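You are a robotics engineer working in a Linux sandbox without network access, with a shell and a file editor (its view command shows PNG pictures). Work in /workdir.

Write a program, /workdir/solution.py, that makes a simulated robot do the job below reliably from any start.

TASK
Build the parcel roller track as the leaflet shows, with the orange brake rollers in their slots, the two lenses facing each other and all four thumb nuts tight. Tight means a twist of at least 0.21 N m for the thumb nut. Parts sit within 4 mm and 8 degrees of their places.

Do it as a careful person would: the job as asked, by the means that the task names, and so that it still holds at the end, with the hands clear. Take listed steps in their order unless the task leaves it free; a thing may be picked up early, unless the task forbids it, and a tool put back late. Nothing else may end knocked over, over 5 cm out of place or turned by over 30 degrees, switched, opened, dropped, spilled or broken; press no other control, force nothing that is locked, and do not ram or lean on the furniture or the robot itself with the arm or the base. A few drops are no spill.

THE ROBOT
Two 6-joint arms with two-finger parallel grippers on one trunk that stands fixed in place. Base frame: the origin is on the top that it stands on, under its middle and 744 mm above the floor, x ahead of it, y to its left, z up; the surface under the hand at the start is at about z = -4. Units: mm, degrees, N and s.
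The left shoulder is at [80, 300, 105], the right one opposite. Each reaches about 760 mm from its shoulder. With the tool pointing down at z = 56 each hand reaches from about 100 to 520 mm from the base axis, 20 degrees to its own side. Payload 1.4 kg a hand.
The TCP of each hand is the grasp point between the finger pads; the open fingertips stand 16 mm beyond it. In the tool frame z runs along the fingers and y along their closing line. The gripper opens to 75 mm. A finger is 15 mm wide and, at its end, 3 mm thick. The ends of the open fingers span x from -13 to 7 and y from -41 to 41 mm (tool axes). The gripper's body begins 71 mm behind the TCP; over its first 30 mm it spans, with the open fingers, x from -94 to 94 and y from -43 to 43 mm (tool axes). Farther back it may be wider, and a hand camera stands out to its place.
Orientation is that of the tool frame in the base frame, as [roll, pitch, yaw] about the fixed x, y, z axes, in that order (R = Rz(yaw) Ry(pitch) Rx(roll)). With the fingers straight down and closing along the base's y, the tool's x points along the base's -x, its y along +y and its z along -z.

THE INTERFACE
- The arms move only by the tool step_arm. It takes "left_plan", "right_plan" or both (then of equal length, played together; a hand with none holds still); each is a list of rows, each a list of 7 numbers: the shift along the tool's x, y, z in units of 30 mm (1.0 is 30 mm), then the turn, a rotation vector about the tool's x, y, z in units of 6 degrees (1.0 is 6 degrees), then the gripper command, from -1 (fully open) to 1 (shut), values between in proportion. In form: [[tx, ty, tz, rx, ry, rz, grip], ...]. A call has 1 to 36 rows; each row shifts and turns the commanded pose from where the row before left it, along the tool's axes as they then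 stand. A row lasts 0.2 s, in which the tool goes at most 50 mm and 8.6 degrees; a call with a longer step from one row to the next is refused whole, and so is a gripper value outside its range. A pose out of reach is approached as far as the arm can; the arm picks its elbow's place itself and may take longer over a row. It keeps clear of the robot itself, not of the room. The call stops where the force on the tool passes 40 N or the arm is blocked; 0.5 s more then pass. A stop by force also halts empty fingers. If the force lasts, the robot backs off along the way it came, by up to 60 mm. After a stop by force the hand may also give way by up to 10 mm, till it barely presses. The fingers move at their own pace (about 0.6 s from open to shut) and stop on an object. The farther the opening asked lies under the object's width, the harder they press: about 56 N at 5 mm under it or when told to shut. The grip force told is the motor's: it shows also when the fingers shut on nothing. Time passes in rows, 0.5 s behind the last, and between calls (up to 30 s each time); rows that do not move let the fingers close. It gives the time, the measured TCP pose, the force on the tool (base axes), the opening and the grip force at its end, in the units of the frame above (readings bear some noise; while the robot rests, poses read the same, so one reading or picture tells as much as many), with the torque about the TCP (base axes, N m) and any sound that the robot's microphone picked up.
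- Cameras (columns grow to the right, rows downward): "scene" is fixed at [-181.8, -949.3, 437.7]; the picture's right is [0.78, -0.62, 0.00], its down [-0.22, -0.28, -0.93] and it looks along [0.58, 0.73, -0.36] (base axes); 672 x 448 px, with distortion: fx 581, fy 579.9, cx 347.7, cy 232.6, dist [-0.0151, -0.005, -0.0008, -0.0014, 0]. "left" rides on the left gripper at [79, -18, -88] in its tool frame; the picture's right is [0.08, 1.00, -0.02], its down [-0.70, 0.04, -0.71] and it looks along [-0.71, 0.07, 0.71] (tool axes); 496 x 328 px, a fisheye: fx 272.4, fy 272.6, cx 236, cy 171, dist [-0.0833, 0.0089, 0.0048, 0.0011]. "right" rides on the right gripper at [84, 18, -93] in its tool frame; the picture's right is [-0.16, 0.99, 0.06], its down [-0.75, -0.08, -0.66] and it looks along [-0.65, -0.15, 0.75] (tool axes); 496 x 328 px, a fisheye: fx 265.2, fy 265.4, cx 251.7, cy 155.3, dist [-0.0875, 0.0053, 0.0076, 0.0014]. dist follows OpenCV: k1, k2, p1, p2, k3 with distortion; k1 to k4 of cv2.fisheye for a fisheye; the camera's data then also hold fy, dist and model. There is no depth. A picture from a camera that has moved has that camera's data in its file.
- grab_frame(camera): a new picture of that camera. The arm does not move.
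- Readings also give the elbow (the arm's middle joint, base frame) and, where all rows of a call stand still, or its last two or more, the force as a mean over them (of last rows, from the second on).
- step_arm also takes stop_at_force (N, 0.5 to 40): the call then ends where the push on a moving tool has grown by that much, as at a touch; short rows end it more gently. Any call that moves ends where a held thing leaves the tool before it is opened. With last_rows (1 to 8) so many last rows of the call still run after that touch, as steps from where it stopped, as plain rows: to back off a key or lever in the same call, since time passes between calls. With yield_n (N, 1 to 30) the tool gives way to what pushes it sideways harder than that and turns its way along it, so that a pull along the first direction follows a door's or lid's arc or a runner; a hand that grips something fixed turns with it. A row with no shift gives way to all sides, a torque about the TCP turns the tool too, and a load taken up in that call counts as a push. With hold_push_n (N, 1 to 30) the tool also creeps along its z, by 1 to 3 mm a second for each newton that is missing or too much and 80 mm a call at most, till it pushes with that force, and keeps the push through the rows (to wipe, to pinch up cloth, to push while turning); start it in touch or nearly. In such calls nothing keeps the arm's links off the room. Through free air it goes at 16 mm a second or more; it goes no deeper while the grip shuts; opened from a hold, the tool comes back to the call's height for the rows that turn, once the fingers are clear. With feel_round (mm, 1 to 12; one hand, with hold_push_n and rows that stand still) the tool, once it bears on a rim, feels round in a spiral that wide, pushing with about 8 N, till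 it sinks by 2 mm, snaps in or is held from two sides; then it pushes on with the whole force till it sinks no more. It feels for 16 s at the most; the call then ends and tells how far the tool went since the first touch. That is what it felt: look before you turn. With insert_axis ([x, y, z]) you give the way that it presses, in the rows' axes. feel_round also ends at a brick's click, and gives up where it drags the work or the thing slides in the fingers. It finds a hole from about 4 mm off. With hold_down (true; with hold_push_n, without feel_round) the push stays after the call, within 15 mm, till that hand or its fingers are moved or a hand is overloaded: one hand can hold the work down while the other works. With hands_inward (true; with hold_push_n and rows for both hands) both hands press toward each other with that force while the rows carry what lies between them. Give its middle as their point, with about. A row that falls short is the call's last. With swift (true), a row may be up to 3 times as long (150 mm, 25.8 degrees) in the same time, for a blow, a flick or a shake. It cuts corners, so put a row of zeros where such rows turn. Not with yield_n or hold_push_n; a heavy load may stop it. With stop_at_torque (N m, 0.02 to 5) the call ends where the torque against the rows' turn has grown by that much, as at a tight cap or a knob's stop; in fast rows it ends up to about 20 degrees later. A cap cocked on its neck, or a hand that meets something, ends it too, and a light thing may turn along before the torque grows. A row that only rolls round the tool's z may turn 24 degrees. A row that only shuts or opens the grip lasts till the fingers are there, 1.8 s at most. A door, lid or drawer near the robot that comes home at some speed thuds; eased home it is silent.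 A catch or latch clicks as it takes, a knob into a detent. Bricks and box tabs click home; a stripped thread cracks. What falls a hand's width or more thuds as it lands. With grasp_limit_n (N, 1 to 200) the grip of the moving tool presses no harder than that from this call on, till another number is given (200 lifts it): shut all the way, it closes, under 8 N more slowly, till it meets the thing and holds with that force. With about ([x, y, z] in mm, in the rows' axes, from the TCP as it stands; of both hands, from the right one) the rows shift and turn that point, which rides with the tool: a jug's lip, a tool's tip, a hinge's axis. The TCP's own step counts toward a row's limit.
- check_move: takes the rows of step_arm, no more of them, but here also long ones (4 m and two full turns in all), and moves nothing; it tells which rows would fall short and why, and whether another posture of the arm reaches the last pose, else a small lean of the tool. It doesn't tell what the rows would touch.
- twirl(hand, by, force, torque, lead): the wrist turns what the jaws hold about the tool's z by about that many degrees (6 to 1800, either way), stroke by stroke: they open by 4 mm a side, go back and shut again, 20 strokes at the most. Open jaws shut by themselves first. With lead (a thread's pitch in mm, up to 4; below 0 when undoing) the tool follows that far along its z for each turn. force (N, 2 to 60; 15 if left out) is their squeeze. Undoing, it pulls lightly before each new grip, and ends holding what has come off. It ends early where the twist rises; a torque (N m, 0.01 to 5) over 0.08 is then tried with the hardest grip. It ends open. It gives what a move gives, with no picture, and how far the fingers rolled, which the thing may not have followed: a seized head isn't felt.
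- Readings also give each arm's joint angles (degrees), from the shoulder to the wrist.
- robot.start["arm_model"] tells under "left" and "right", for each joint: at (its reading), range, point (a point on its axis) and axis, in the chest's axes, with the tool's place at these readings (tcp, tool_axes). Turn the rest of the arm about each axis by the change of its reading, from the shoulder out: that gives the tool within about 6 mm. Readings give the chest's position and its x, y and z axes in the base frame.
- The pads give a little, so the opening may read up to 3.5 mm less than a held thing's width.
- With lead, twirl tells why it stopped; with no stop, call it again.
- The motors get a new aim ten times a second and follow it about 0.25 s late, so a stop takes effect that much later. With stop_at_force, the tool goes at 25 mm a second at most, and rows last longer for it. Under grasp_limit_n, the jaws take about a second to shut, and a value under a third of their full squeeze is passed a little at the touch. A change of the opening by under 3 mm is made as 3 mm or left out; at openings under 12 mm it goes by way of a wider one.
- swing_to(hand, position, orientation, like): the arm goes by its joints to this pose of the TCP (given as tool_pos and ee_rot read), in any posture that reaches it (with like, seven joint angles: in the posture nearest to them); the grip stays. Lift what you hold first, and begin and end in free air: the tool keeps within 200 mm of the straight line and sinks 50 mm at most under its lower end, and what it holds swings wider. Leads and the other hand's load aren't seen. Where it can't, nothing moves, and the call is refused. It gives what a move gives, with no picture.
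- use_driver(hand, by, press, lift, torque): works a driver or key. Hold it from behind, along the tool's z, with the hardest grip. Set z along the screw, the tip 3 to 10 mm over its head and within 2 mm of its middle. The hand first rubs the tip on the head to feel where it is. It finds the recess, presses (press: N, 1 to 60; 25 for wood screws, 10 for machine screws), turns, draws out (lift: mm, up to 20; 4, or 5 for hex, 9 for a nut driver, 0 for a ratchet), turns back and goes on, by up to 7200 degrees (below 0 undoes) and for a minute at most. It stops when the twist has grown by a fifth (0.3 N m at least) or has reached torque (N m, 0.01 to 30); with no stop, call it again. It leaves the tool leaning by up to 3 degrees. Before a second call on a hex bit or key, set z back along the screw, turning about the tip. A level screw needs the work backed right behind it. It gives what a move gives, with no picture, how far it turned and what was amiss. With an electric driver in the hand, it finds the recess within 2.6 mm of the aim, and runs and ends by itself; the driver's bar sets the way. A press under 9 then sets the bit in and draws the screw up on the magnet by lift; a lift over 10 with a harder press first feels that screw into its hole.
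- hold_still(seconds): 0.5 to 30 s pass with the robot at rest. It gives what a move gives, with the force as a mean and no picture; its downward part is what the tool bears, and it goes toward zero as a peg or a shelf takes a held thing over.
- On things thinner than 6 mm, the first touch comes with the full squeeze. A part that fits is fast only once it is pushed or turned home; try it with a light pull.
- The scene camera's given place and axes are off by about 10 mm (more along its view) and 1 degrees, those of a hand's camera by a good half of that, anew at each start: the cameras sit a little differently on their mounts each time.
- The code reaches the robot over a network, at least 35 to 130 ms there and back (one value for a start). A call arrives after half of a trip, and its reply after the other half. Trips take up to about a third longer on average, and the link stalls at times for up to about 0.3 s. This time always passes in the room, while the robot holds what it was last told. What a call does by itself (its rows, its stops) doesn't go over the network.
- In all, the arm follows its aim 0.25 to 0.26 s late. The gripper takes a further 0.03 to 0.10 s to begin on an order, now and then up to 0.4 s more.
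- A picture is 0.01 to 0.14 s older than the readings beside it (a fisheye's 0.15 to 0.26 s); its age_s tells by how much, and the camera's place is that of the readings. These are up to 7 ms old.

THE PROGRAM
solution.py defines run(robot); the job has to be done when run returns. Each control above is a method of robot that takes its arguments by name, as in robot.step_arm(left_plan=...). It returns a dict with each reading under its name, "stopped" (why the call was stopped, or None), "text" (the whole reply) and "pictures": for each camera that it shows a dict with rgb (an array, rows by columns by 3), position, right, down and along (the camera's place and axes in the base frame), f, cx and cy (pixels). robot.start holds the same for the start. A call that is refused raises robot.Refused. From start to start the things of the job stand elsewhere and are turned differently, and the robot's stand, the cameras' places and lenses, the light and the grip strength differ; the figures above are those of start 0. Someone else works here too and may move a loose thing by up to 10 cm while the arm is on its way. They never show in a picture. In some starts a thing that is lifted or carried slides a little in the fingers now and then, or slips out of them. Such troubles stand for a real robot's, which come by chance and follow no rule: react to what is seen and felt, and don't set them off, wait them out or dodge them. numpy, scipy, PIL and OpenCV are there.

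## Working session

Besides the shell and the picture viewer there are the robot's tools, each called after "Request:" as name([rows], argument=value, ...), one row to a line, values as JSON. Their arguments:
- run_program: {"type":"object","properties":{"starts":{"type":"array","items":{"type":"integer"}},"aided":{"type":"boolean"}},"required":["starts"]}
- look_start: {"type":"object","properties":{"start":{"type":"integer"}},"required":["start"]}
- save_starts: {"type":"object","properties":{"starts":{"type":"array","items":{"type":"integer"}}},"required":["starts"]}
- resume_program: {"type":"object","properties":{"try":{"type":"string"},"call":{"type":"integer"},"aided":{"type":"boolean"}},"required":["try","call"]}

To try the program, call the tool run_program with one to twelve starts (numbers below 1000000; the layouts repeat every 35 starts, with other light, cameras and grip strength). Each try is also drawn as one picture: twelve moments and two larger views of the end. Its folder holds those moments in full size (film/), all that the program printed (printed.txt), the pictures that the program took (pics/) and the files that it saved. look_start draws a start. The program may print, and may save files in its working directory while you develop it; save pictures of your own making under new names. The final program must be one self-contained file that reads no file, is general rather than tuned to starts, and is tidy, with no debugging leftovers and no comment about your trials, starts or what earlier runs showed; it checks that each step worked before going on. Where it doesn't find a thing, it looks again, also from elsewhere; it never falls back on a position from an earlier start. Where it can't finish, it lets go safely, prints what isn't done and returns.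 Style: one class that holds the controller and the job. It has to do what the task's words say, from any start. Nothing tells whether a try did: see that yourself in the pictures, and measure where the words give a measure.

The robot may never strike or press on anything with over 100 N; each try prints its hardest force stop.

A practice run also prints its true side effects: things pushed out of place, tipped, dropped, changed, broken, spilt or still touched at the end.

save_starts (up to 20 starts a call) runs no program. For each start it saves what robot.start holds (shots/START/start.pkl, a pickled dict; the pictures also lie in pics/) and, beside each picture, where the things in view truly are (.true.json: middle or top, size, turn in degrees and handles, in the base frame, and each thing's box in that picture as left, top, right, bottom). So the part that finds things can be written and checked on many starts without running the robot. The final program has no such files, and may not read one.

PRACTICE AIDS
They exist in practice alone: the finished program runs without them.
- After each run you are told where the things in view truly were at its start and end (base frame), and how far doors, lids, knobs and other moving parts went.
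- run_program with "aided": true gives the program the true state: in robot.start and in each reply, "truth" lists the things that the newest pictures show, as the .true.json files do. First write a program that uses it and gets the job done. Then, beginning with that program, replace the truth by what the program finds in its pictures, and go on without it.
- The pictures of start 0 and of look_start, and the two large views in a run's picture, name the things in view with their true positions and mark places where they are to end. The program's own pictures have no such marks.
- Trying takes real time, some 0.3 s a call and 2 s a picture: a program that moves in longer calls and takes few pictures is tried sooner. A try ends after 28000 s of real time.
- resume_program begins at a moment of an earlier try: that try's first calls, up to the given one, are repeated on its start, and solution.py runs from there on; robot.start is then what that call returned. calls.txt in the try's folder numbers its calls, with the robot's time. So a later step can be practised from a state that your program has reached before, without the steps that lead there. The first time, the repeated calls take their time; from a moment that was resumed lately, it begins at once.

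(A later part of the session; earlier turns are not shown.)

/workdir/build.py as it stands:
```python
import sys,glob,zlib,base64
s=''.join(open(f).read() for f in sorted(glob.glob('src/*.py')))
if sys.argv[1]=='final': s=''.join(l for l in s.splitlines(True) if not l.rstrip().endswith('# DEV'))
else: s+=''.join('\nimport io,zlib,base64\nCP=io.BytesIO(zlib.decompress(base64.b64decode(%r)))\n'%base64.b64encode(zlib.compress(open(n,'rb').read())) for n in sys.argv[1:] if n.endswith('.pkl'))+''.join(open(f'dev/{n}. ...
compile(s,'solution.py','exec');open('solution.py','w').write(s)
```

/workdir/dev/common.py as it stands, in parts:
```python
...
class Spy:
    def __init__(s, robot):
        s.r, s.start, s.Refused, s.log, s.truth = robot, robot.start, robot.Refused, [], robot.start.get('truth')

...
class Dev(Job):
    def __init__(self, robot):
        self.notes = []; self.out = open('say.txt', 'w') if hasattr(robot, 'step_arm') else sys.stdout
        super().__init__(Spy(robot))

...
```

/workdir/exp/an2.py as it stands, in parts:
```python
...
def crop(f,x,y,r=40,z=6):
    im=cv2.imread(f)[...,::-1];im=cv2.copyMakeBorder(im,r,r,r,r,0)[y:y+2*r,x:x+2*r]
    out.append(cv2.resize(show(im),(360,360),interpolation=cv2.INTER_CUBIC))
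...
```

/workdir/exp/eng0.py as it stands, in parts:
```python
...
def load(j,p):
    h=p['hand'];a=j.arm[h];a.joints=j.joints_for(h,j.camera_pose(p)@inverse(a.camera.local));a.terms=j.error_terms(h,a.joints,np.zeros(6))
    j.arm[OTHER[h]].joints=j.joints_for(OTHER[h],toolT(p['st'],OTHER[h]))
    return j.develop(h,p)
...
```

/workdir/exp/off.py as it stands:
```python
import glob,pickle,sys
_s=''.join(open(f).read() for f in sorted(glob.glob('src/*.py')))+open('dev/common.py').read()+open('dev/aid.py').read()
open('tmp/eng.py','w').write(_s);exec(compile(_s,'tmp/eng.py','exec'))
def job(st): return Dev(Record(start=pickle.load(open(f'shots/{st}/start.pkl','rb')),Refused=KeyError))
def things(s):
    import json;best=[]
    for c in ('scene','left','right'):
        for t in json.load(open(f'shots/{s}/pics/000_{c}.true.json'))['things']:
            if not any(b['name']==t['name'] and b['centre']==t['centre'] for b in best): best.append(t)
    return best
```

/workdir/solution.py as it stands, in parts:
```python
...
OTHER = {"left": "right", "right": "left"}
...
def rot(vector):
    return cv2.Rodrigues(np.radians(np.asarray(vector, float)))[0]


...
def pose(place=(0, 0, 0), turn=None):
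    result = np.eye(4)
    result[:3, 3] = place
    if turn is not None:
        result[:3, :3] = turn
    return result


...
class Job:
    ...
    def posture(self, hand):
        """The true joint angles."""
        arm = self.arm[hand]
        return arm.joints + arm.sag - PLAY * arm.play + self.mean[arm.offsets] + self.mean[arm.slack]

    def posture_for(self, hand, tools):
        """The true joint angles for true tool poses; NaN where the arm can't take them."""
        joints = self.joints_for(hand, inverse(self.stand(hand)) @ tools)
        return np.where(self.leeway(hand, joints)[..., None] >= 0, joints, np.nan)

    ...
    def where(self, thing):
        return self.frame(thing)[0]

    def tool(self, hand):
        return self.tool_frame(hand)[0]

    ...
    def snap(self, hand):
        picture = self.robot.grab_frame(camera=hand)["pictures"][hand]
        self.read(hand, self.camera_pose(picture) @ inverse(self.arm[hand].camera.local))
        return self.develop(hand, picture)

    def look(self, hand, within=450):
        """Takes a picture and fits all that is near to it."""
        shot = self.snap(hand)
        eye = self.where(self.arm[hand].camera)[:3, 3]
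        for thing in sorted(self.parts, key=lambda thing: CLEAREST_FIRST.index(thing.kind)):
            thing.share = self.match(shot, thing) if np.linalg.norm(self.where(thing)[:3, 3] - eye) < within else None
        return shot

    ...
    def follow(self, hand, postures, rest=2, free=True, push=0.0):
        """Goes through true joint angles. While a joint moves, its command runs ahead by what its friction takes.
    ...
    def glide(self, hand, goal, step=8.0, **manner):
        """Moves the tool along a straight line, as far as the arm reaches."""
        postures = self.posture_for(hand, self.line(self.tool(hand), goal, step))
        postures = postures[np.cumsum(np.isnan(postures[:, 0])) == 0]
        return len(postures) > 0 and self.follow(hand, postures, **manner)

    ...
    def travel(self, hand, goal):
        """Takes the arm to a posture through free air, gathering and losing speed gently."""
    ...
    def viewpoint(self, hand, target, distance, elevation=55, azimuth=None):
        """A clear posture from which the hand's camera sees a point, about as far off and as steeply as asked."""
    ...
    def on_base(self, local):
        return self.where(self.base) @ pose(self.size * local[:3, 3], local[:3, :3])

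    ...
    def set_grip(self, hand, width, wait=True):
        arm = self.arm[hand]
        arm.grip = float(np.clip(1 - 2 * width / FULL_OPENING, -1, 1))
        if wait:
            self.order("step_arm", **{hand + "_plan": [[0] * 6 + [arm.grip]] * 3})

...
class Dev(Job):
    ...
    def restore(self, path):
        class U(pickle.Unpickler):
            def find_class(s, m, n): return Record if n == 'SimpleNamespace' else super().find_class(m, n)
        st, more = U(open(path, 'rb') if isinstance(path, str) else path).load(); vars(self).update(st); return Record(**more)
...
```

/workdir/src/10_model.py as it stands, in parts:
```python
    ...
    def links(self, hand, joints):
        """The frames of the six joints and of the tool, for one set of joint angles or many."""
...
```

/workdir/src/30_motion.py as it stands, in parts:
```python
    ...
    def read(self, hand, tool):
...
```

View /workdir/runs/012_start28/film.png

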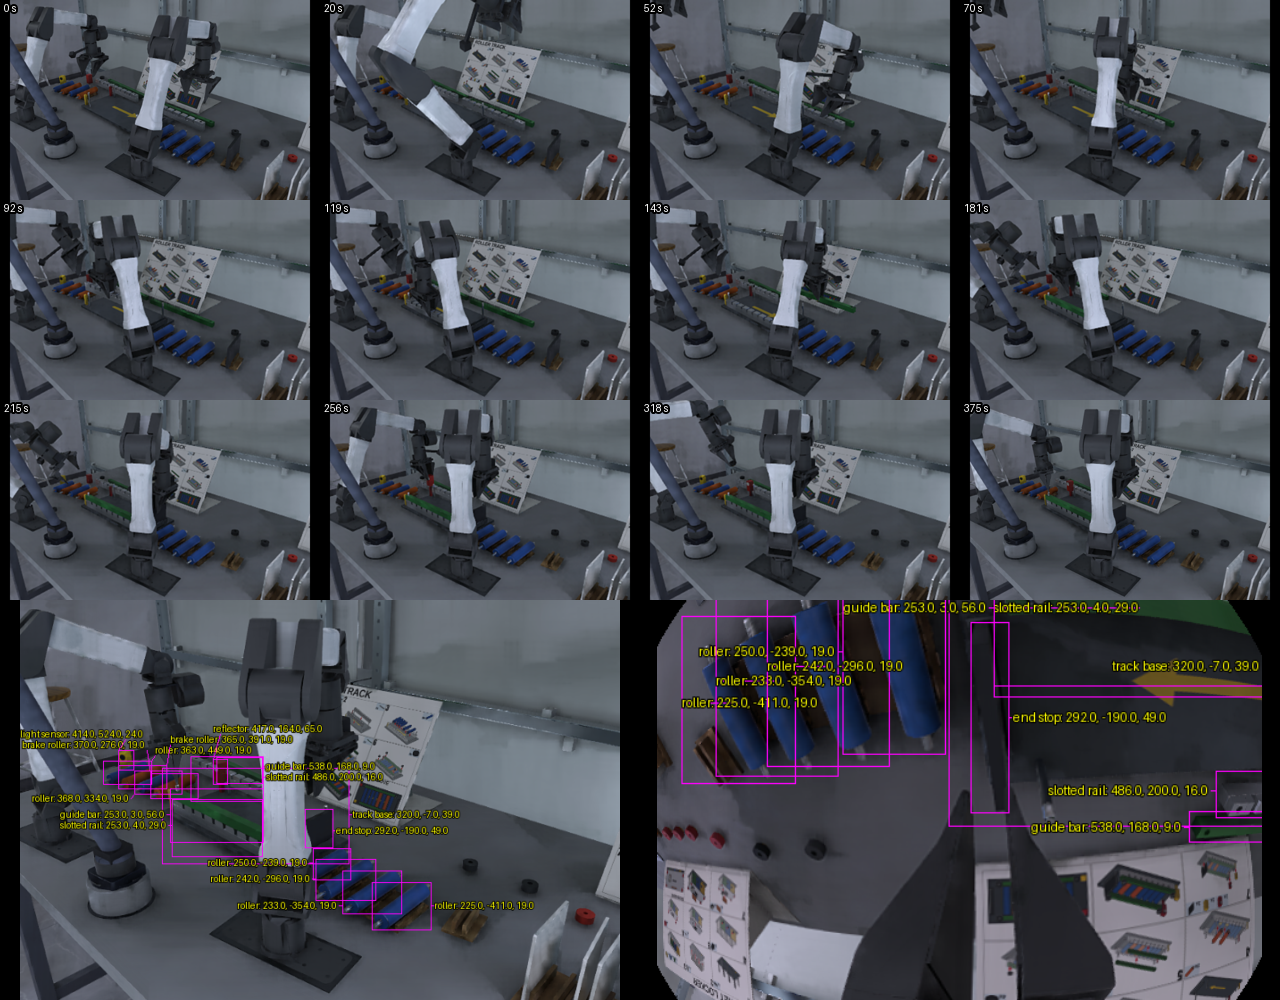

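```bash
cd /workdir; cat tools/mont.py; python3 tools/mont.py tmp/m.png 3 1.3 runs/012_start28/pics/{190,192,196,200,209,219}_left.png; grep -v "^right\|^left\|^chest" runs/012_start28/say.txt | tail -28 | cut -c1-250
```

```text
import sys,cv2,numpy as np
# usage: mont.py out cols scale files...
out,cols,sc=sys.argv[1],int(sys.argv[2]),float(sys.argv[3])
ims=[]
for f in sys.argv[4:]:
    im=cv2.imread(f)
    if "ROT" in __import__("os").environ: im=im[::-1,::-1]
    g=np.percentile(im,99.5)
    im=(np.clip(im/g,0,1)**0.75*255).astype(np.uint8)
    im=cv2.resize(im,None,fx=sc,fy=sc,interpolation=cv2.INTER_CUBIC)
    cv2.putText(im,f[-34:],(3,12),0,0.4,(0,255,255),1)
    ims.append(im)
h=max(i.shape[0] for i in ims);w=max(i.shape[1] for i in ims)
rows=(len(ims)+cols-1)//cols
M=np.zeros((rows*h,cols*w,3),np.uint8)
for k,i in enumerate(ims): M[k//cols*h:k//cols*h+i.shape[0],k%cols*w:k%cols*w+i.shape[1]]=i
cv2.imwrite(out,M)
150 push [0.47 0.44 0.53 0.47 0.35 0.48] sd [1.22 1.2 ] sh [0.67 0.65] [ 0.52 -0.5  -1.01  1.29 -0.14 -0.01] [0.5, 0.6, 3.4]
151 down [ 0.64 -0.98  0.67  0.64 -1.02  0.61] sd [0.25 0.24] sh [0.64 0.61] [ 0.54 -0.6  -1.15  1.32 -0.08 -0.04] 
154 after 0.94 [ 0.22 -0.53 -0.5   0.63  0.47 -0.2 ] base [0.   0.37 0.   0.   0.   0.12]
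154 == nut left 2.65 [-0.03  0.1  -0.99] [ 0.3  -1.11 18.9 ]
160 at grip [-0.16  0.22  0.74 -0.04 -0.13  0.01]
161 width 25.2 27.87
163 held 0.74 [ 1.12 -1.36 -1.01 -1.02 -1.34 -0.02]
166 hover [ 1.47  0.17 44.69  1.47  0.31 44.71] sd [0.41 0.41] sh [0.64 0.6 ] [ 1.53 -2.09 -2.1  -1.59 -1.19 -0.02] 
168 near [ 0.5   0.17 24.76  0.5   0.05 24.67] sd [0.37 0.37] sh [0.66 0.57] [ 1.68 -2.5  -2.84 -1.88 -1.11 -0.01] 
175 set [ 0.44 -0.69 18.12  0.43 -0.39 18.8 ] sd [0.35 0.35] sh [0.67 0.67] [ 1.84 -2.82 -3.35 -2.1  -1.38  0.02] 
182 in [-0.47 -0.07 12.7  -0.47  0.02 12.68] sd [0.83 0.81] sh [0.67 0.67] [ 1.84 -2.82 -3.35 -2.1  -1.38  0.02] [0.0, -0.2, 0.8]
183 in2 [-0.08  0.53 10.82 -0.08  0.52 10.74] sd [0.92 0.9 ] sh [0.67 0.67] [ 1.84 -2.82 -3.35 -2.1  -1.38  0.02] [-0.7, 0.7, 2.6]
184 in2 [ 0.18 -0.73 10.48  0.18 -0.63 10.43] sd [0.32 0.33] sh [0.65 0.52] [ 1.95 -3.07 -3.68 -2.26 -1.39  0.02] 
185 twirl [ 0.65  2.59  9.95 -2.27 -9.25  8.62] sd [1.07 1.05] sh [0.65 0.52] [ 1.95 -3.07 -3.68 -2.26 -1.39  0.02] [-0.2, 0.5, 1.2]
185 75.0, 294.8, 369.0]
fingers rolled: 210.0
strokes: 2
stopped: the grip shut on nothing
186 twirl [ 0.65  2.59  9.95 -2.27 -9.25  8.62] sd [1.07 1.05] sh [0.65 0.52] [ 1.95 -3.07 -3.68 -2.26 -1.39  0.02] [1.4, -1.0, 0.8]
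186  369.0]
fingers rolled: 0.0
strokes: 0
stopped: the jaws are shut, and hold nothing
187 twirl [ 0.65  2.59  9.95 -2.27 -9.25  8.62] sd [1.07 1.05] sh [0.65 0.52] [ 1.95 -3.07 -3.68 -2.26 -1.39  0.02] [-0.3, 0.2, 0.9]
187 .8, 369.0]
fingers rolled: 0.0
strokes: 0
stopped: the jaws are shut, and hold nothing
```

View /workdir/tmp/m.png

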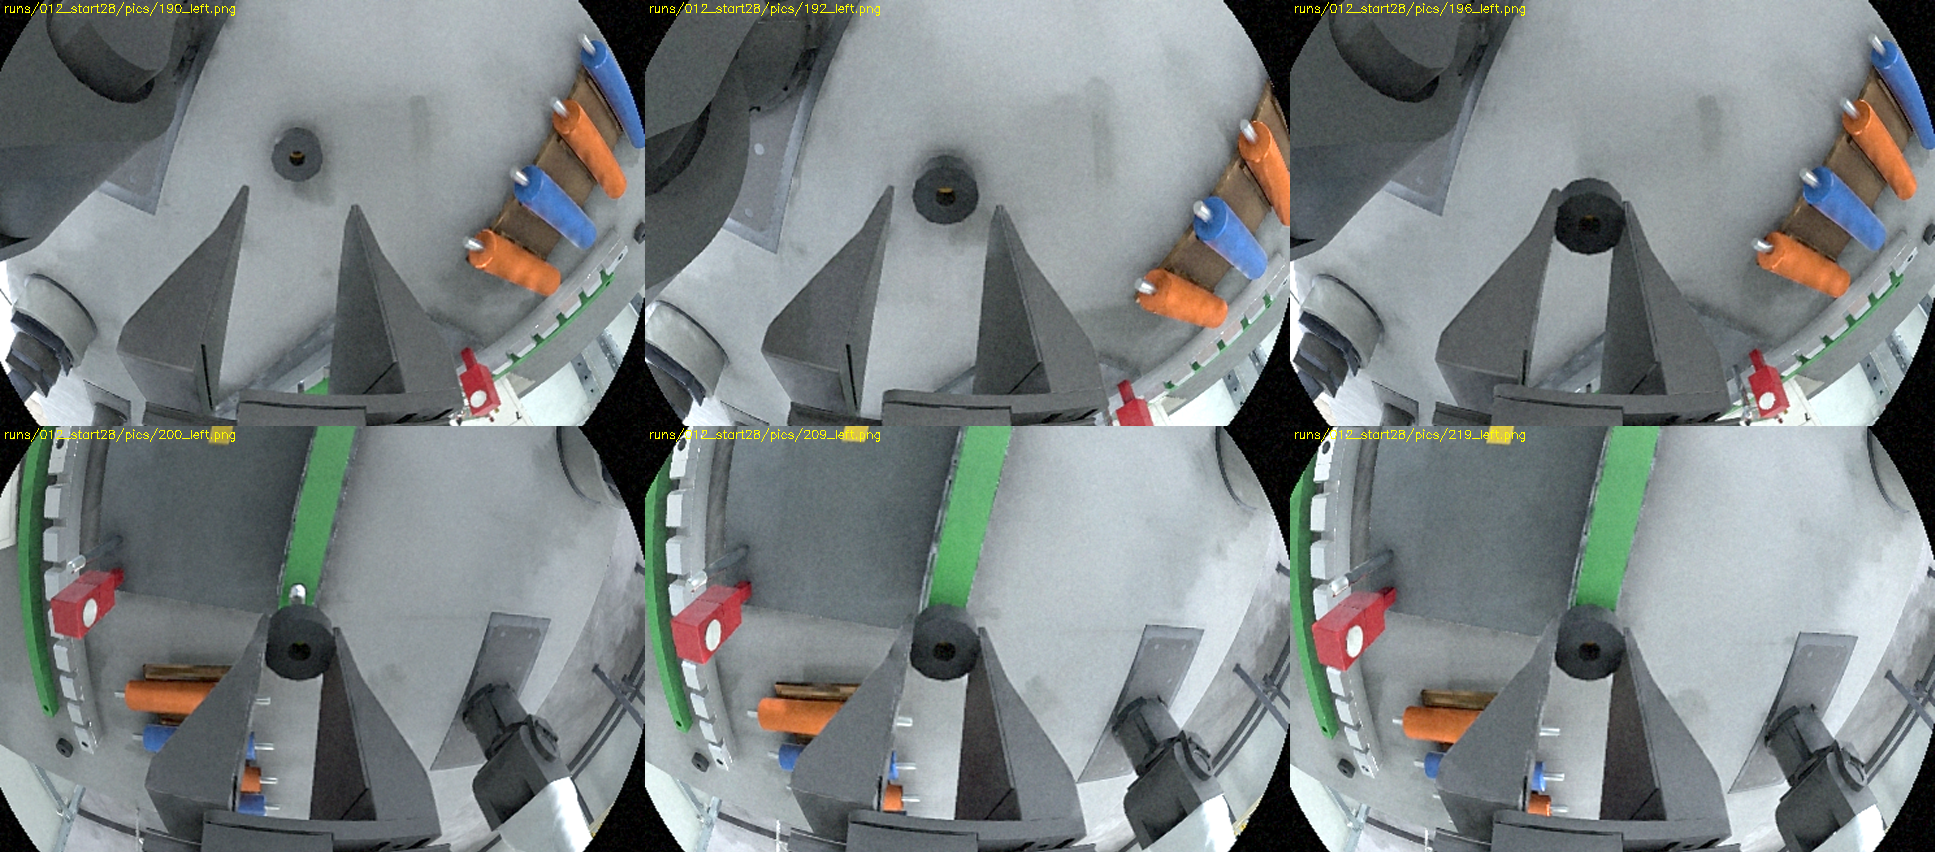

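```bash
cd /workdir; cat > exp/t7.py <<'E'
from off import *
import json
for s in list(range(38))+[70,71]:
    T=things(s);b=[t for t in T if t['name']=='track base'][0]
    for t in T:
        if 'nut' in t['name']: print(s,b['size'][0]/400,{k:v for k,v in t.items() if k not in('box',)})
r=pickle.load(open('runs/012_start28/rec.pkl','rb'))
for i in (182,184): print(r['log'][i][2]['text'][:1500])
E
python3 exp/t7.py; cat runs/012_start28/printed.txt | tail; python3 - <<'E'
import cv2,numpy as np
ims=[]
for f,c in (('192',(232,147)),('196',(230,168)),('200',(230,165)),('219',(230,165))):
    im=cv2.imread(f'/workdir/runs/012_start28/pics/{f}_left.png')[c[1]-50:c[1]+45,c[0]-45:c[0]+45]
    im=(np.clip(im/110,0,1)**0.7*255).astype(np.uint8)
    ims.append(cv2.resize(im,None,fx=5,fy=5,interpolation=cv2.INTER_CUBIC))
cv2.imwrite('/workdir/tmp/m.png',np.hstack(ims))
E
```

```text
10 1.05 {'name': 'thumb nut', 'centre': [38.0, 454.0, 2.0], 'size': [29.0, 29.0, 17.0], 'yaw': -178.0, 'tilt': 0, 'foot_top_z': [-7.0, 10.0]}
22 1.0175 {'name': 'thumb nut', 'centre': [290.0, 494.0, -1.0], 'size': [28.0, 28.0, 16.0], 'yaw': 15.0, 'tilt': 0, 'foot_top_z': [-9.0, 8.0]}
t: 346.6
left_tool_pos: [278.5, 157.2, 96.7]
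left_ee_rot: [179.5, -8.4, -99.0]
left_ft_force: [-0.7, 0.7, 2.6]
left_torque: [0.04, 0.02, 0.01]
left_width: 25.1
left_grasp_force: 51.4
left_joint angles: [18.3, -6.0, 0.0, 118.6, 66.6, 81.7, 99.3]
left_elbow: [52.8, 302.1, 367.9]
right_tool_pos: [291.3, -194.1, 147.7]
right_ee_rot: [-179.6, 4.2, 166.8]
right_ft_force: [1.5, 0.8, -0.3]
right_torque: [0.03, -0.01, 0.0]
right_width: 13.3
right_grasp_force: 0.2
right_joint angles: [20.8, 1.2, 0.0, 97.6, 78.0, 92.6, 33.9]
right_elbow: [84.0, -290.9, 368.9]
left joints allow a turn about the tool's z of: [230.0, -10.0]
chest position: [-0.1, -0.2, 105.1]
chest axes: [[1.0, 0.0, 0.0], [0.0, 1.0, 0.0], [0.0, 0.0, 1.0]]
t: 370.6
left_tool_pos: [278.8, 160.9, 95.8]
left_ee_rot: [-177.3, -7.4, -126.8]
left_ft_force: [-0.2, 0.5, 1.2]
left_mean force: [0.69, -0.08, 0.94]
left_torque: [0.03, 0.05, 0.0]
left_width: 0.0
left_grasp_force: 39.3
left_joint angles: [18.2, -1.0, 0.0, 113.9, 66.9, 82.2, 71.5]
left_elbow: [75.0, 294.8, 369.0]
right_tool_pos: [291.3, -194.1, 147.7]
right_ee_rot: [-179.6, 4.2, 166.8]
right_ft_force: [0.0, 0.1, 0.1]
right_mean force: [0.63, 0.13, -0.19]
right_torque: [0.02, 0.01, 0.04]
right_width: 13.3
right_grasp_force: 0.0
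right_joint angles: [20.8, 1.2, 0.0, 97.6, 78.0, 92.6, 33.9]
right_elbow: [84.0, -290.9, 368.9]
chest position: [-0.1, -0.2, 105.1]
chest axes: [[1.0, 0.0, 0.0], [0.0, 1.0, 0.0], [0.0, 0.0, 1.0]]
fingers rolled: 210.0
strokes: 2
stopped: the grip shut on nothing
185 twirl {'stopped': 'the grip shut on nothing', 'fingers rolled': 210.0, 'strokes': 2}
186 twirl {'stopped': 'the jaws are shut, and hold nothing', 'fingers rolled': 0.0, 'strokes': 0}
187 twirl {'stopped': 'the jaws are shut, and hold nothing', 'fingers rolled': 0.0, 'strokes': 0}
```

View /workdir/tmp/m.png

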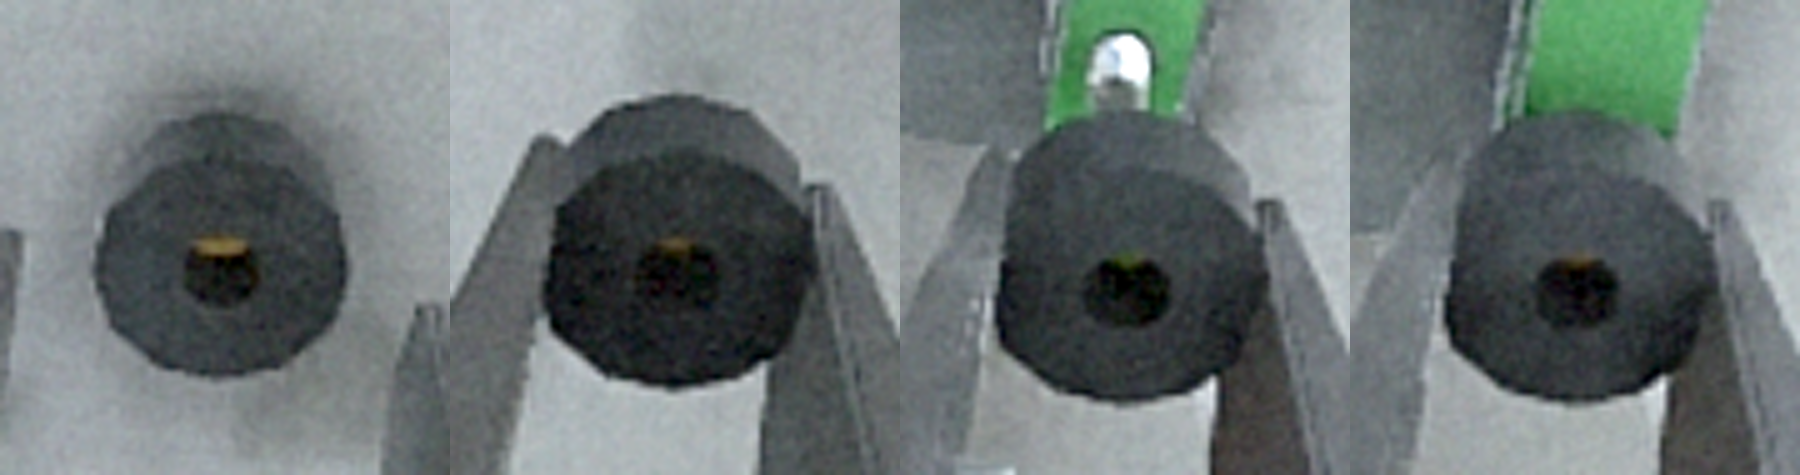

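```bash
cd /workdir; cat > dev/e4.py <<'E'
def main(j):
    c=j.restore(CP);h=c.b.hand;o=OTHER[h];p=c.p;s=c.s
    S=j.on_base(s.local);top=S[:3,3]+[0,0,15]
    j.glide(o,pose([0,0,30])@j.tool(o))
    q=j.viewpoint(o,top,150,20);print(q)
    j.travel(o,q);j.look(o)
    def show(w):
        T=j.tool(h);r=j.robot.last
        print(len(j.robot.log),w,(j.where(p)[:3,3]-S[:3,3]),'q6 %.1f'%j.posture(h)[5],r.get(h+'_torque'),r.get(h+'_ft_force'),j.arm[h].width)
    T0=j.tool(h)
    def turn(a,b,dz):
        tools=np.array([pose(S[:3,3]+[0,0,dz],rot([0,0,-x]))@pose(-S[:3,3])@T0 for x in np.linspace(a,b,int(abs(b-a)/6)+2)[1:]])
        j.follow(h,j.posture_for(h,tools),free=False);show('turn %d'%b)
    for a in range(0,200,50):
        turn(a,a+50,-2);j.snap(o)
    j.set_grip(h,50);show('open');j.snap(o);j.snap(h)
    for k in range(2):
        turn(200,0,-1);j.snap(o);j.set_grip(h,0);show('shut');j.snap(o)
        turn(0,200,-3);j.snap(o);j.set_grip(h,50);j.snap(o)
E
python3 build.py aid e4 runs/012_start28/cp_0184_tw.pkl; ls -la solution.py
```

```text
-rw-r--r-- 1 agent agent 236285 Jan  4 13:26 solution.py
```

Request:
resume_program(try="012_start28", call=184, aided=true)

```text
start 28: the program crashed; ended at 347 s after 0 calls; force stops 0; side effects: rk nut2 is still touched; picture: runs/013_start28/film.png
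truly, at the start (base frame, mm): track base middle [320.0, -7.0, 39.0], turned -99.0 degrees; slotted rail middle [486.0, 200.0, 16.0], turned -101.0 degrees; guide bar middle [538.0, 168.0, 9.0], turned -104.0 degrees; slotted rail middle [415.0, -176.0, 16.0], turned -101.0 degrees; guide bar middle [458.0, -194.0, 9.0], turned -99.0 degrees; roller middle [363.0, 449.0, 19.0], turned -88.0 degrees; roller middle [225.0, -411.0, 19.0], turned -98.0 degrees; roller middle [368.0, 334.0, 19.0], turned -88.0 degrees; roller middle [250.0, -239.0, 19.0], turned -98.0 degrees; brake roller middle [370.0, 276.0, 19.0], turned -88.0 degrees; roller middle [233.0, -354.0, 19.0], turned -98.0 degrees; brake roller middle [365.0, 391.0, 19.0], turned -88.0 degrees; roller middle [242.0, -296.0, 19.0], turned -98.0 degrees; end stop middle [255.0, -502.0, 42.0], turned 90.0 degrees; light sensor middle [414.0, 524.0, 24.0], turned 109.0 degrees; reflector middle [510.0, 418.0, 24.0], turned 81.0 degrees
truly, at the end (base frame, mm): track base middle [320.0, -7.0, 39.0], turned -99.0 degrees; slotted rail middle [486.0, 200.0, 16.0], turned -101.0 degrees; guide bar middle [538.0, 168.0, 9.0], turned -104.0 degrees; slotted rail middle [253.0, 5.0, 29.0], turned -99.0 degrees; guide bar middle [253.0, 3.0, 56.0], turned -99.0 degrees; roller middle [363.0, 449.0, 19.0], turned -88.0 degrees; roller middle [225.0, -411.0, 19.0], turned -98.0 degrees; roller middle [368.0, 334.0, 19.0], turned -88.0 degrees; roller middle [250.0, -239.0, 19.0], turned -98.0 degrees; brake roller middle [370.0, 276.0, 19.0], turned -88.0 degrees; roller middle [233.0, -354.0, 19.0], turned -98.0 degrees; brake roller middle [365.0, 391.0, 19.0], turned -88.0 degrees; roller middle [242.0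, -296.0, 19.0], turned -98.0 degrees; end stop middle [292.0, -190.0, 49.0], turned 81.0 degrees; light sensor middle [414.0, 524.0, 24.0], turned 109.0 degrees; reflector middle [417.0, 164.0, 65.0], turned -100.0 degrees
Traceback (most recent call last):
  File "solution.py", line 1037, in run
    j = Dev(robot)
  File "solution.py", line 1018, in __init__
    super().__init__(Spy(robot))
    ~~~~~~~~~~~~~~~~^^^^^^^^^^^^
  File "solution.py", line 234, in __init__
    mount = inverse(tool) @ self.camera_pose(robot.start["pictures"][hand])
                                             ~~~~~~~~~~~~~~~~~~~~~~~^^^^^^
KeyError: 'right'
```

```bash
cd /workdir; python3 - <<'E'
s=open('dev/common.py').read()
s=s.replace("        super().__init__(Spy(robot))\n","        if 'CP' in globals(): self.robot = Spy(robot)\n        else: super().__init__(Spy(robot))\n")
open('dev/common.py','w').write(s)
E
python3 build.py aid e4 runs/012_start28/cp_0184_tw.pkl
```

```text
(no output)
```

Request:
resume_program(try="012_start28", call=184, aided=true)

```text
start 28: the program ran to its end; ended at 349 s after 1 calls; force stops 0; side effects: rk nut2 is still touched; picture: runs/014_start28/film.png
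truly, at the start (base frame, mm): track base middle [320.0, -7.0, 39.0], turned -99.0 degrees; slotted rail middle [486.0, 200.0, 16.0], turned -101.0 degrees; guide bar middle [538.0, 168.0, 9.0], turned -104.0 degrees; slotted rail middle [415.0, -176.0, 16.0], turned -101.0 degrees; guide bar middle [458.0, -194.0, 9.0], turned -99.0 degrees; roller middle [363.0, 449.0, 19.0], turned -88.0 degrees; roller middle [225.0, -411.0, 19.0], turned -98.0 degrees; roller middle [368.0, 334.0, 19.0], turned -88.0 degrees; roller middle [250.0, -239.0, 19.0], turned -98.0 degrees; brake roller middle [370.0, 276.0, 19.0], turned -88.0 degrees; roller middle [233.0, -354.0, 19.0], turned -98.0 degrees; brake roller middle [365.0, 391.0, 19.0], turned -88.0 degrees; roller middle [242.0, -296.0, 19.0], turned -98.0 degrees; end stop middle [255.0, -502.0, 42.0], turned 90.0 degrees; light sensor middle [414.0, 524.0, 24.0], turned 109.0 degrees; reflector middle [510.0, 418.0, 24.0], turned 81.0 degrees
truly, at the end (base frame, mm): track base middle [320.0, -7.0, 39.0], turned -99.0 degrees; slotted rail middle [486.0, 200.0, 16.0], turned -101.0 degrees; guide bar middle [538.0, 168.0, 9.0], turned -104.0 degrees; slotted rail middle [253.0, 5.0, 29.0], turned -99.0 degrees; guide bar middle [253.0, 3.0, 56.0], turned -99.0 degrees; roller middle [363.0, 449.0, 19.0], turned -88.0 degrees; roller middle [225.0, -411.0, 19.0], turned -98.0 degrees; roller middle [368.0, 334.0, 19.0], turned -88.0 degrees; roller middle [250.0, -239.0, 19.0], turned -98.0 degrees; brake roller middle [370.0, 276.0, 19.0], turned -88.0 degrees; roller middle [233.0, -354.0, 19.0], turned -98.0 degrees; brake roller middle [365.0, 391.0, 19.0], turned -88.0 degrees; roller middle [242.0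, -296.0, 19.0], turned -98.0 degrees; end stop middle [292.0, -190.0, 49.0], turned 81.0 degrees; light sensor middle [414.0, 524.0, 24.0], turned 109.0 degrees; reflector middle [417.0, 164.0, 65.0], turned -100.0 degrees
None
Traceback (most recent call last):
  File "solution.py", line 1039, in run
    try: main(j)
         ~~~~^^^
  File "solution.py", line 1079, in main
    j.travel(o,q);j.look(o)
    ~~~~~~~~^^^^^
  File "solution.py", line 766, in travel
    path = self.route(hand, goal)
  File "solution.py", line 747, in route
    share = np.linspace(0, 1, int(np.abs(goal - start).max() / 7) + 12)[:, None]
                                         ~~~~~^~~~~~~
TypeError: unsupported operand type(s) for -: 'NoneType' and 'float'
```

```bash
cd /workdir; cat > exp/t8.py <<'E'
from off import *
j=job(28);c=j.restore('runs/012_start28/cp_0184_tw.pkl');S=j.on_base(c.s.local);top=S[:3,3]+[0,0,15]
for d,e in((150,20),(200,20),(250,20),(200,35),(300,30)):
    q=j.viewpoint('right',top,d,e);print(d,e,q)
    if q is not None:
        T=j.links('right',q)[-1]@j.arm['right'].camera.local;print(T[:3,3]-top)
T0=j.tool('left')
print(j.posture_for('left',np.array([pose(S[:3,3],rot([0,0,-x]))@pose(-S[:3,3])@T0 for x in range(0,230,20)])))
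E
python3 exp/t8.py
```

```text
150 20 None
200 20 [ 33.17  45.22  68.41  59.79 -70.03   1.41]
[  24.37 -204.54   69.84]
250 20 [ 31.57  10.17 106.75  36.11 -62.36   1.69]
[ -50.9  -263.95   86.4 ]
200 35 [ 32.12  48.65  63.77  73.38 -65.93  66.9 ]
[  84.63 -124.52  171.47]
300 30 [ 33.     2.47  95.22  57.37 -50.42  10.49]
[ -85.02 -271.3   177.98]
[[-18.    -5.74 118.92  65.47   9.   -99.43]
 [-17.94   0.35 113.22  68.15   9.25 -79.12]
 [-19.51   5.97 107.38  71.1    8.57 -60.47]
 [-22.21  10.69 102.04  73.93   7.19 -43.07]
 [-25.66  14.18  97.81  76.26   5.32 -26.53]
 [-29.56  16.23  95.21  77.77   3.14 -10.53]
 [-33.64  16.68  94.57  78.25   0.8    5.22]
 [-37.67  15.51  95.98  77.63  -1.56  21.02]
 [-41.39  12.8   99.25  76.03  -3.79  37.17]
 [-44.53   8.74 103.95  73.69  -5.72  53.97]
 [-46.75   3.58 109.55  70.93  -7.15  71.81]
 [-47.61  -2.31 115.4   68.1   -7.85  91.1 ]]
```

```bash
cd /workdir; sed -i 's/q=j.viewpoint(o,top,150,20);print(q)/q=np.array([33.17,45.22,68.41,59.79,-70.03,1.41])/' dev/e4.py; python3 build.py aid e4 runs/012_start28/cp_0184_tw.pkl
```

```text
(no output)
```

Request:
resume_program(try="012_start28", call=184, aided=true)

```text
start 28: the program ran to its end; ended at 409 s after 34 calls; force stops 0; side effects: none; picture: runs/015_start28/film.png
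truly, at the start (base frame, mm): track base middle [320.0, -7.0, 39.0], turned -99.0 degrees; slotted rail middle [486.0, 200.0, 16.0], turned -101.0 degrees; guide bar middle [538.0, 168.0, 9.0], turned -104.0 degrees; slotted rail middle [415.0, -176.0, 16.0], turned -101.0 degrees; guide bar middle [458.0, -194.0, 9.0], turned -99.0 degrees; roller middle [363.0, 449.0, 19.0], turned -88.0 degrees; roller middle [225.0, -411.0, 19.0], turned -98.0 degrees; roller middle [368.0, 334.0, 19.0], turned -88.0 degrees; roller middle [250.0, -239.0, 19.0], turned -98.0 degrees; brake roller middle [370.0, 276.0, 19.0], turned -88.0 degrees; roller middle [233.0, -354.0, 19.0], turned -98.0 degrees; brake roller middle [365.0, 391.0, 19.0], turned -88.0 degrees; roller middle [242.0, -296.0, 19.0], turned -98.0 degrees; end stop middle [255.0, -502.0, 42.0], turned 90.0 degrees; light sensor middle [414.0, 524.0, 24.0], turned 109.0 degrees; reflector middle [510.0, 418.0, 24.0], turned 81.0 degrees
truly, at the end (base frame, mm): track base middle [320.0, -7.0, 39.0], turned -99.0 degrees; slotted rail middle [486.0, 200.0, 16.0], turned -101.0 degrees; guide bar middle [538.0, 168.0, 9.0], turned -104.0 degrees; slotted rail middle [253.0, 5.0, 29.0], turned -99.0 degrees; guide bar middle [253.0, 3.0, 56.0], turned -99.0 degrees; roller middle [363.0, 449.0, 19.0], turned -88.0 degrees; roller middle [225.0, -411.0, 19.0], turned -98.0 degrees; roller middle [368.0, 334.0, 19.0], turned -88.0 degrees; roller middle [250.0, -239.0, 19.0], turned -98.0 degrees; brake roller middle [370.0, 276.0, 19.0], turned -88.0 degrees; roller middle [233.0, -354.0, 19.0], turned -98.0 degrees; brake roller middle [365.0, 391.0, 19.0], turned -88.0 degrees; roller middle [242.0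, -296.0, 19.0], turned -98.0 degrees; end stop middle [292.0, -190.0, 49.0], turned 81.0 degrees; light sensor middle [414.0, 524.0, 24.0], turned 109.0 degrees; reflector middle [417.0, 164.0, 65.0], turned -100.0 degrees
4 turn 50 [ 1.03 -1.89 10.83] q6 -52.0 [0.05, -0.03, 0.01] [-0.7, -0.3, 1.7] 25.1
6 turn 100 [-0.16 -1.42 10.71] q6 -10.9 [0.0, 0.0, 0.03] [0.2, -0.8, 0.4] 25.1
8 turn 150 [13.56  4.67 10.89] q6 27.1 [-0.16, 0.09, 0.53] [4.4, 2.5, 0.4] 25.1
10 turn 200 [ 1.2   1.07 10.97] q6 71.7 [0.01, -0.02, 0.01] [0.3, 0.7, 0.1] 25.1
12 step_arm {'heard': 'thud'}
12 open [ 1.    0.91 10.91] q6 71.7 [-0.01, -0.02, 0.05] [-0.2, 0.1, -0.5] 50.0
16 turn 0 [ 0.81  0.2  11.39] q6 -99.7 [0.02, -0.01, 0.0] [0.9, 0.2, -0.1] 50.0
18 shut [ 0.78  0.22 11.28] q6 -99.7 [0.04, 0.0, 0.01] [1.2, 1.0, 0.9] 0.0
21 turn 200 [-0.71 -1.37  9.25] q6 71.6 [0.01, 0.04, 0.01] [1.8, -1.3, 0.5] 0.0
26 turn 0 [ 0.15 -0.17 11.99] q6 -99.9 [-0.04, 0.0, -0.01] [0.6, -0.2, 0.5] 50.3
28 shut [ 0.1  -0.29 12.01] q6 -99.9 [0.0, 0.02, 0.02] [-0.3, 0.6, 1.2] 0.0
31 turn 200 [-1.63 -1.1   9.85] q6 71.4 [0.03, 0.0, -0.02] [0.5, -1.1, 0.4] 0.0
```

```bash
cd /workdir; ls runs/015_start28/pics/*.png | head -20; python3 tools/mont.py tmp/m.png 3 1.3 $(ls runs/015_start28/pics/*right.png | head -6)
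```

```text
runs/015_start28/pics/221_left.png
runs/015_start28/pics/224_right.png
runs/015_start28/pics/226_right.png
runs/015_start28/pics/228_right.png
runs/015_start28/pics/230_right.png
runs/015_start28/pics/233_right.png
runs/015_start28/pics/235_right.png
runs/015_start28/pics/236_left.png
runs/015_start28/pics/239_right.png
runs/015_start28/pics/241_right.png
runs/015_start28/pics/245_right.png
runs/015_start28/pics/247_right.png
runs/015_start28/pics/250_right.png
runs/015_start28/pics/252_right.png
runs/015_start28/pics/256_right.png
runs/015_start28/pics/258_right.png
```

View /workdir/tmp/m.png

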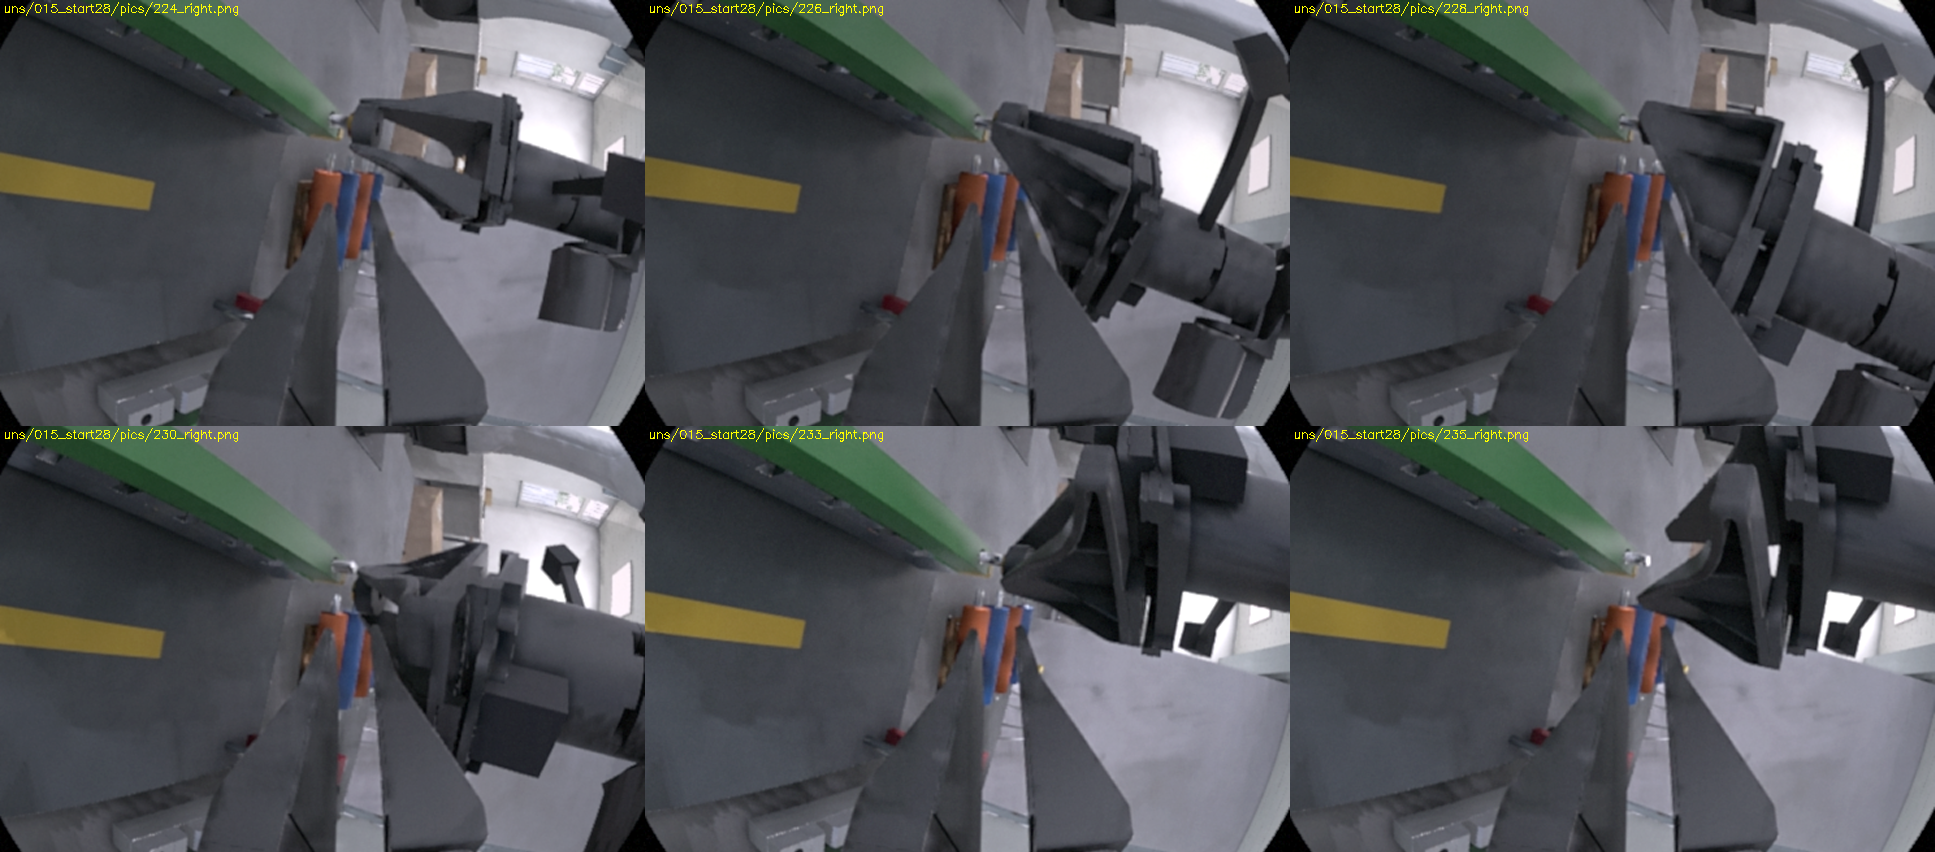

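```bash
cd /workdir; cat > tools/crop.py <<'E'
import sys,cv2,numpy as np
# crop.py out cols zoom half gain  file:x:y ...
out,cols,z,h,g=sys.argv[1],int(sys.argv[2]),float(sys.argv[3]),int(sys.argv[4]),float(sys.argv[5]);ims=[]
for a in sys.argv[6:]:
    f,x,y=a.split(':');im=cv2.getRectSubPix(cv2.imread(f),(2*h+1,2*h+1),(int(x),int(y)))
    im=(np.clip(im/(g or np.percentile(im,99)),0,1)**0.7*255).astype(np.uint8);ims.append(cv2.resize(im,None,fx=z,fy=z,interpolation=cv2.INTER_CUBIC))
ims+=[ims[0]*0]*(-len(ims)%cols)
cv2.imwrite(out,np.vstack([np.hstack(ims[i:i+cols]) for i in range(0,len(ims),cols)]))
E
P=runs/015_start28/pics; python3 tools/crop.py tmp/m.png 3 7 35 140 $P/224_right.png:275:98 $P/226_right.png:275:98 $P/228_right.png:275:98 $P/230_right.png:275:115 $P/233_right.png:275:105 $P/235_right.png:275:105
```

```text
(no output)
```

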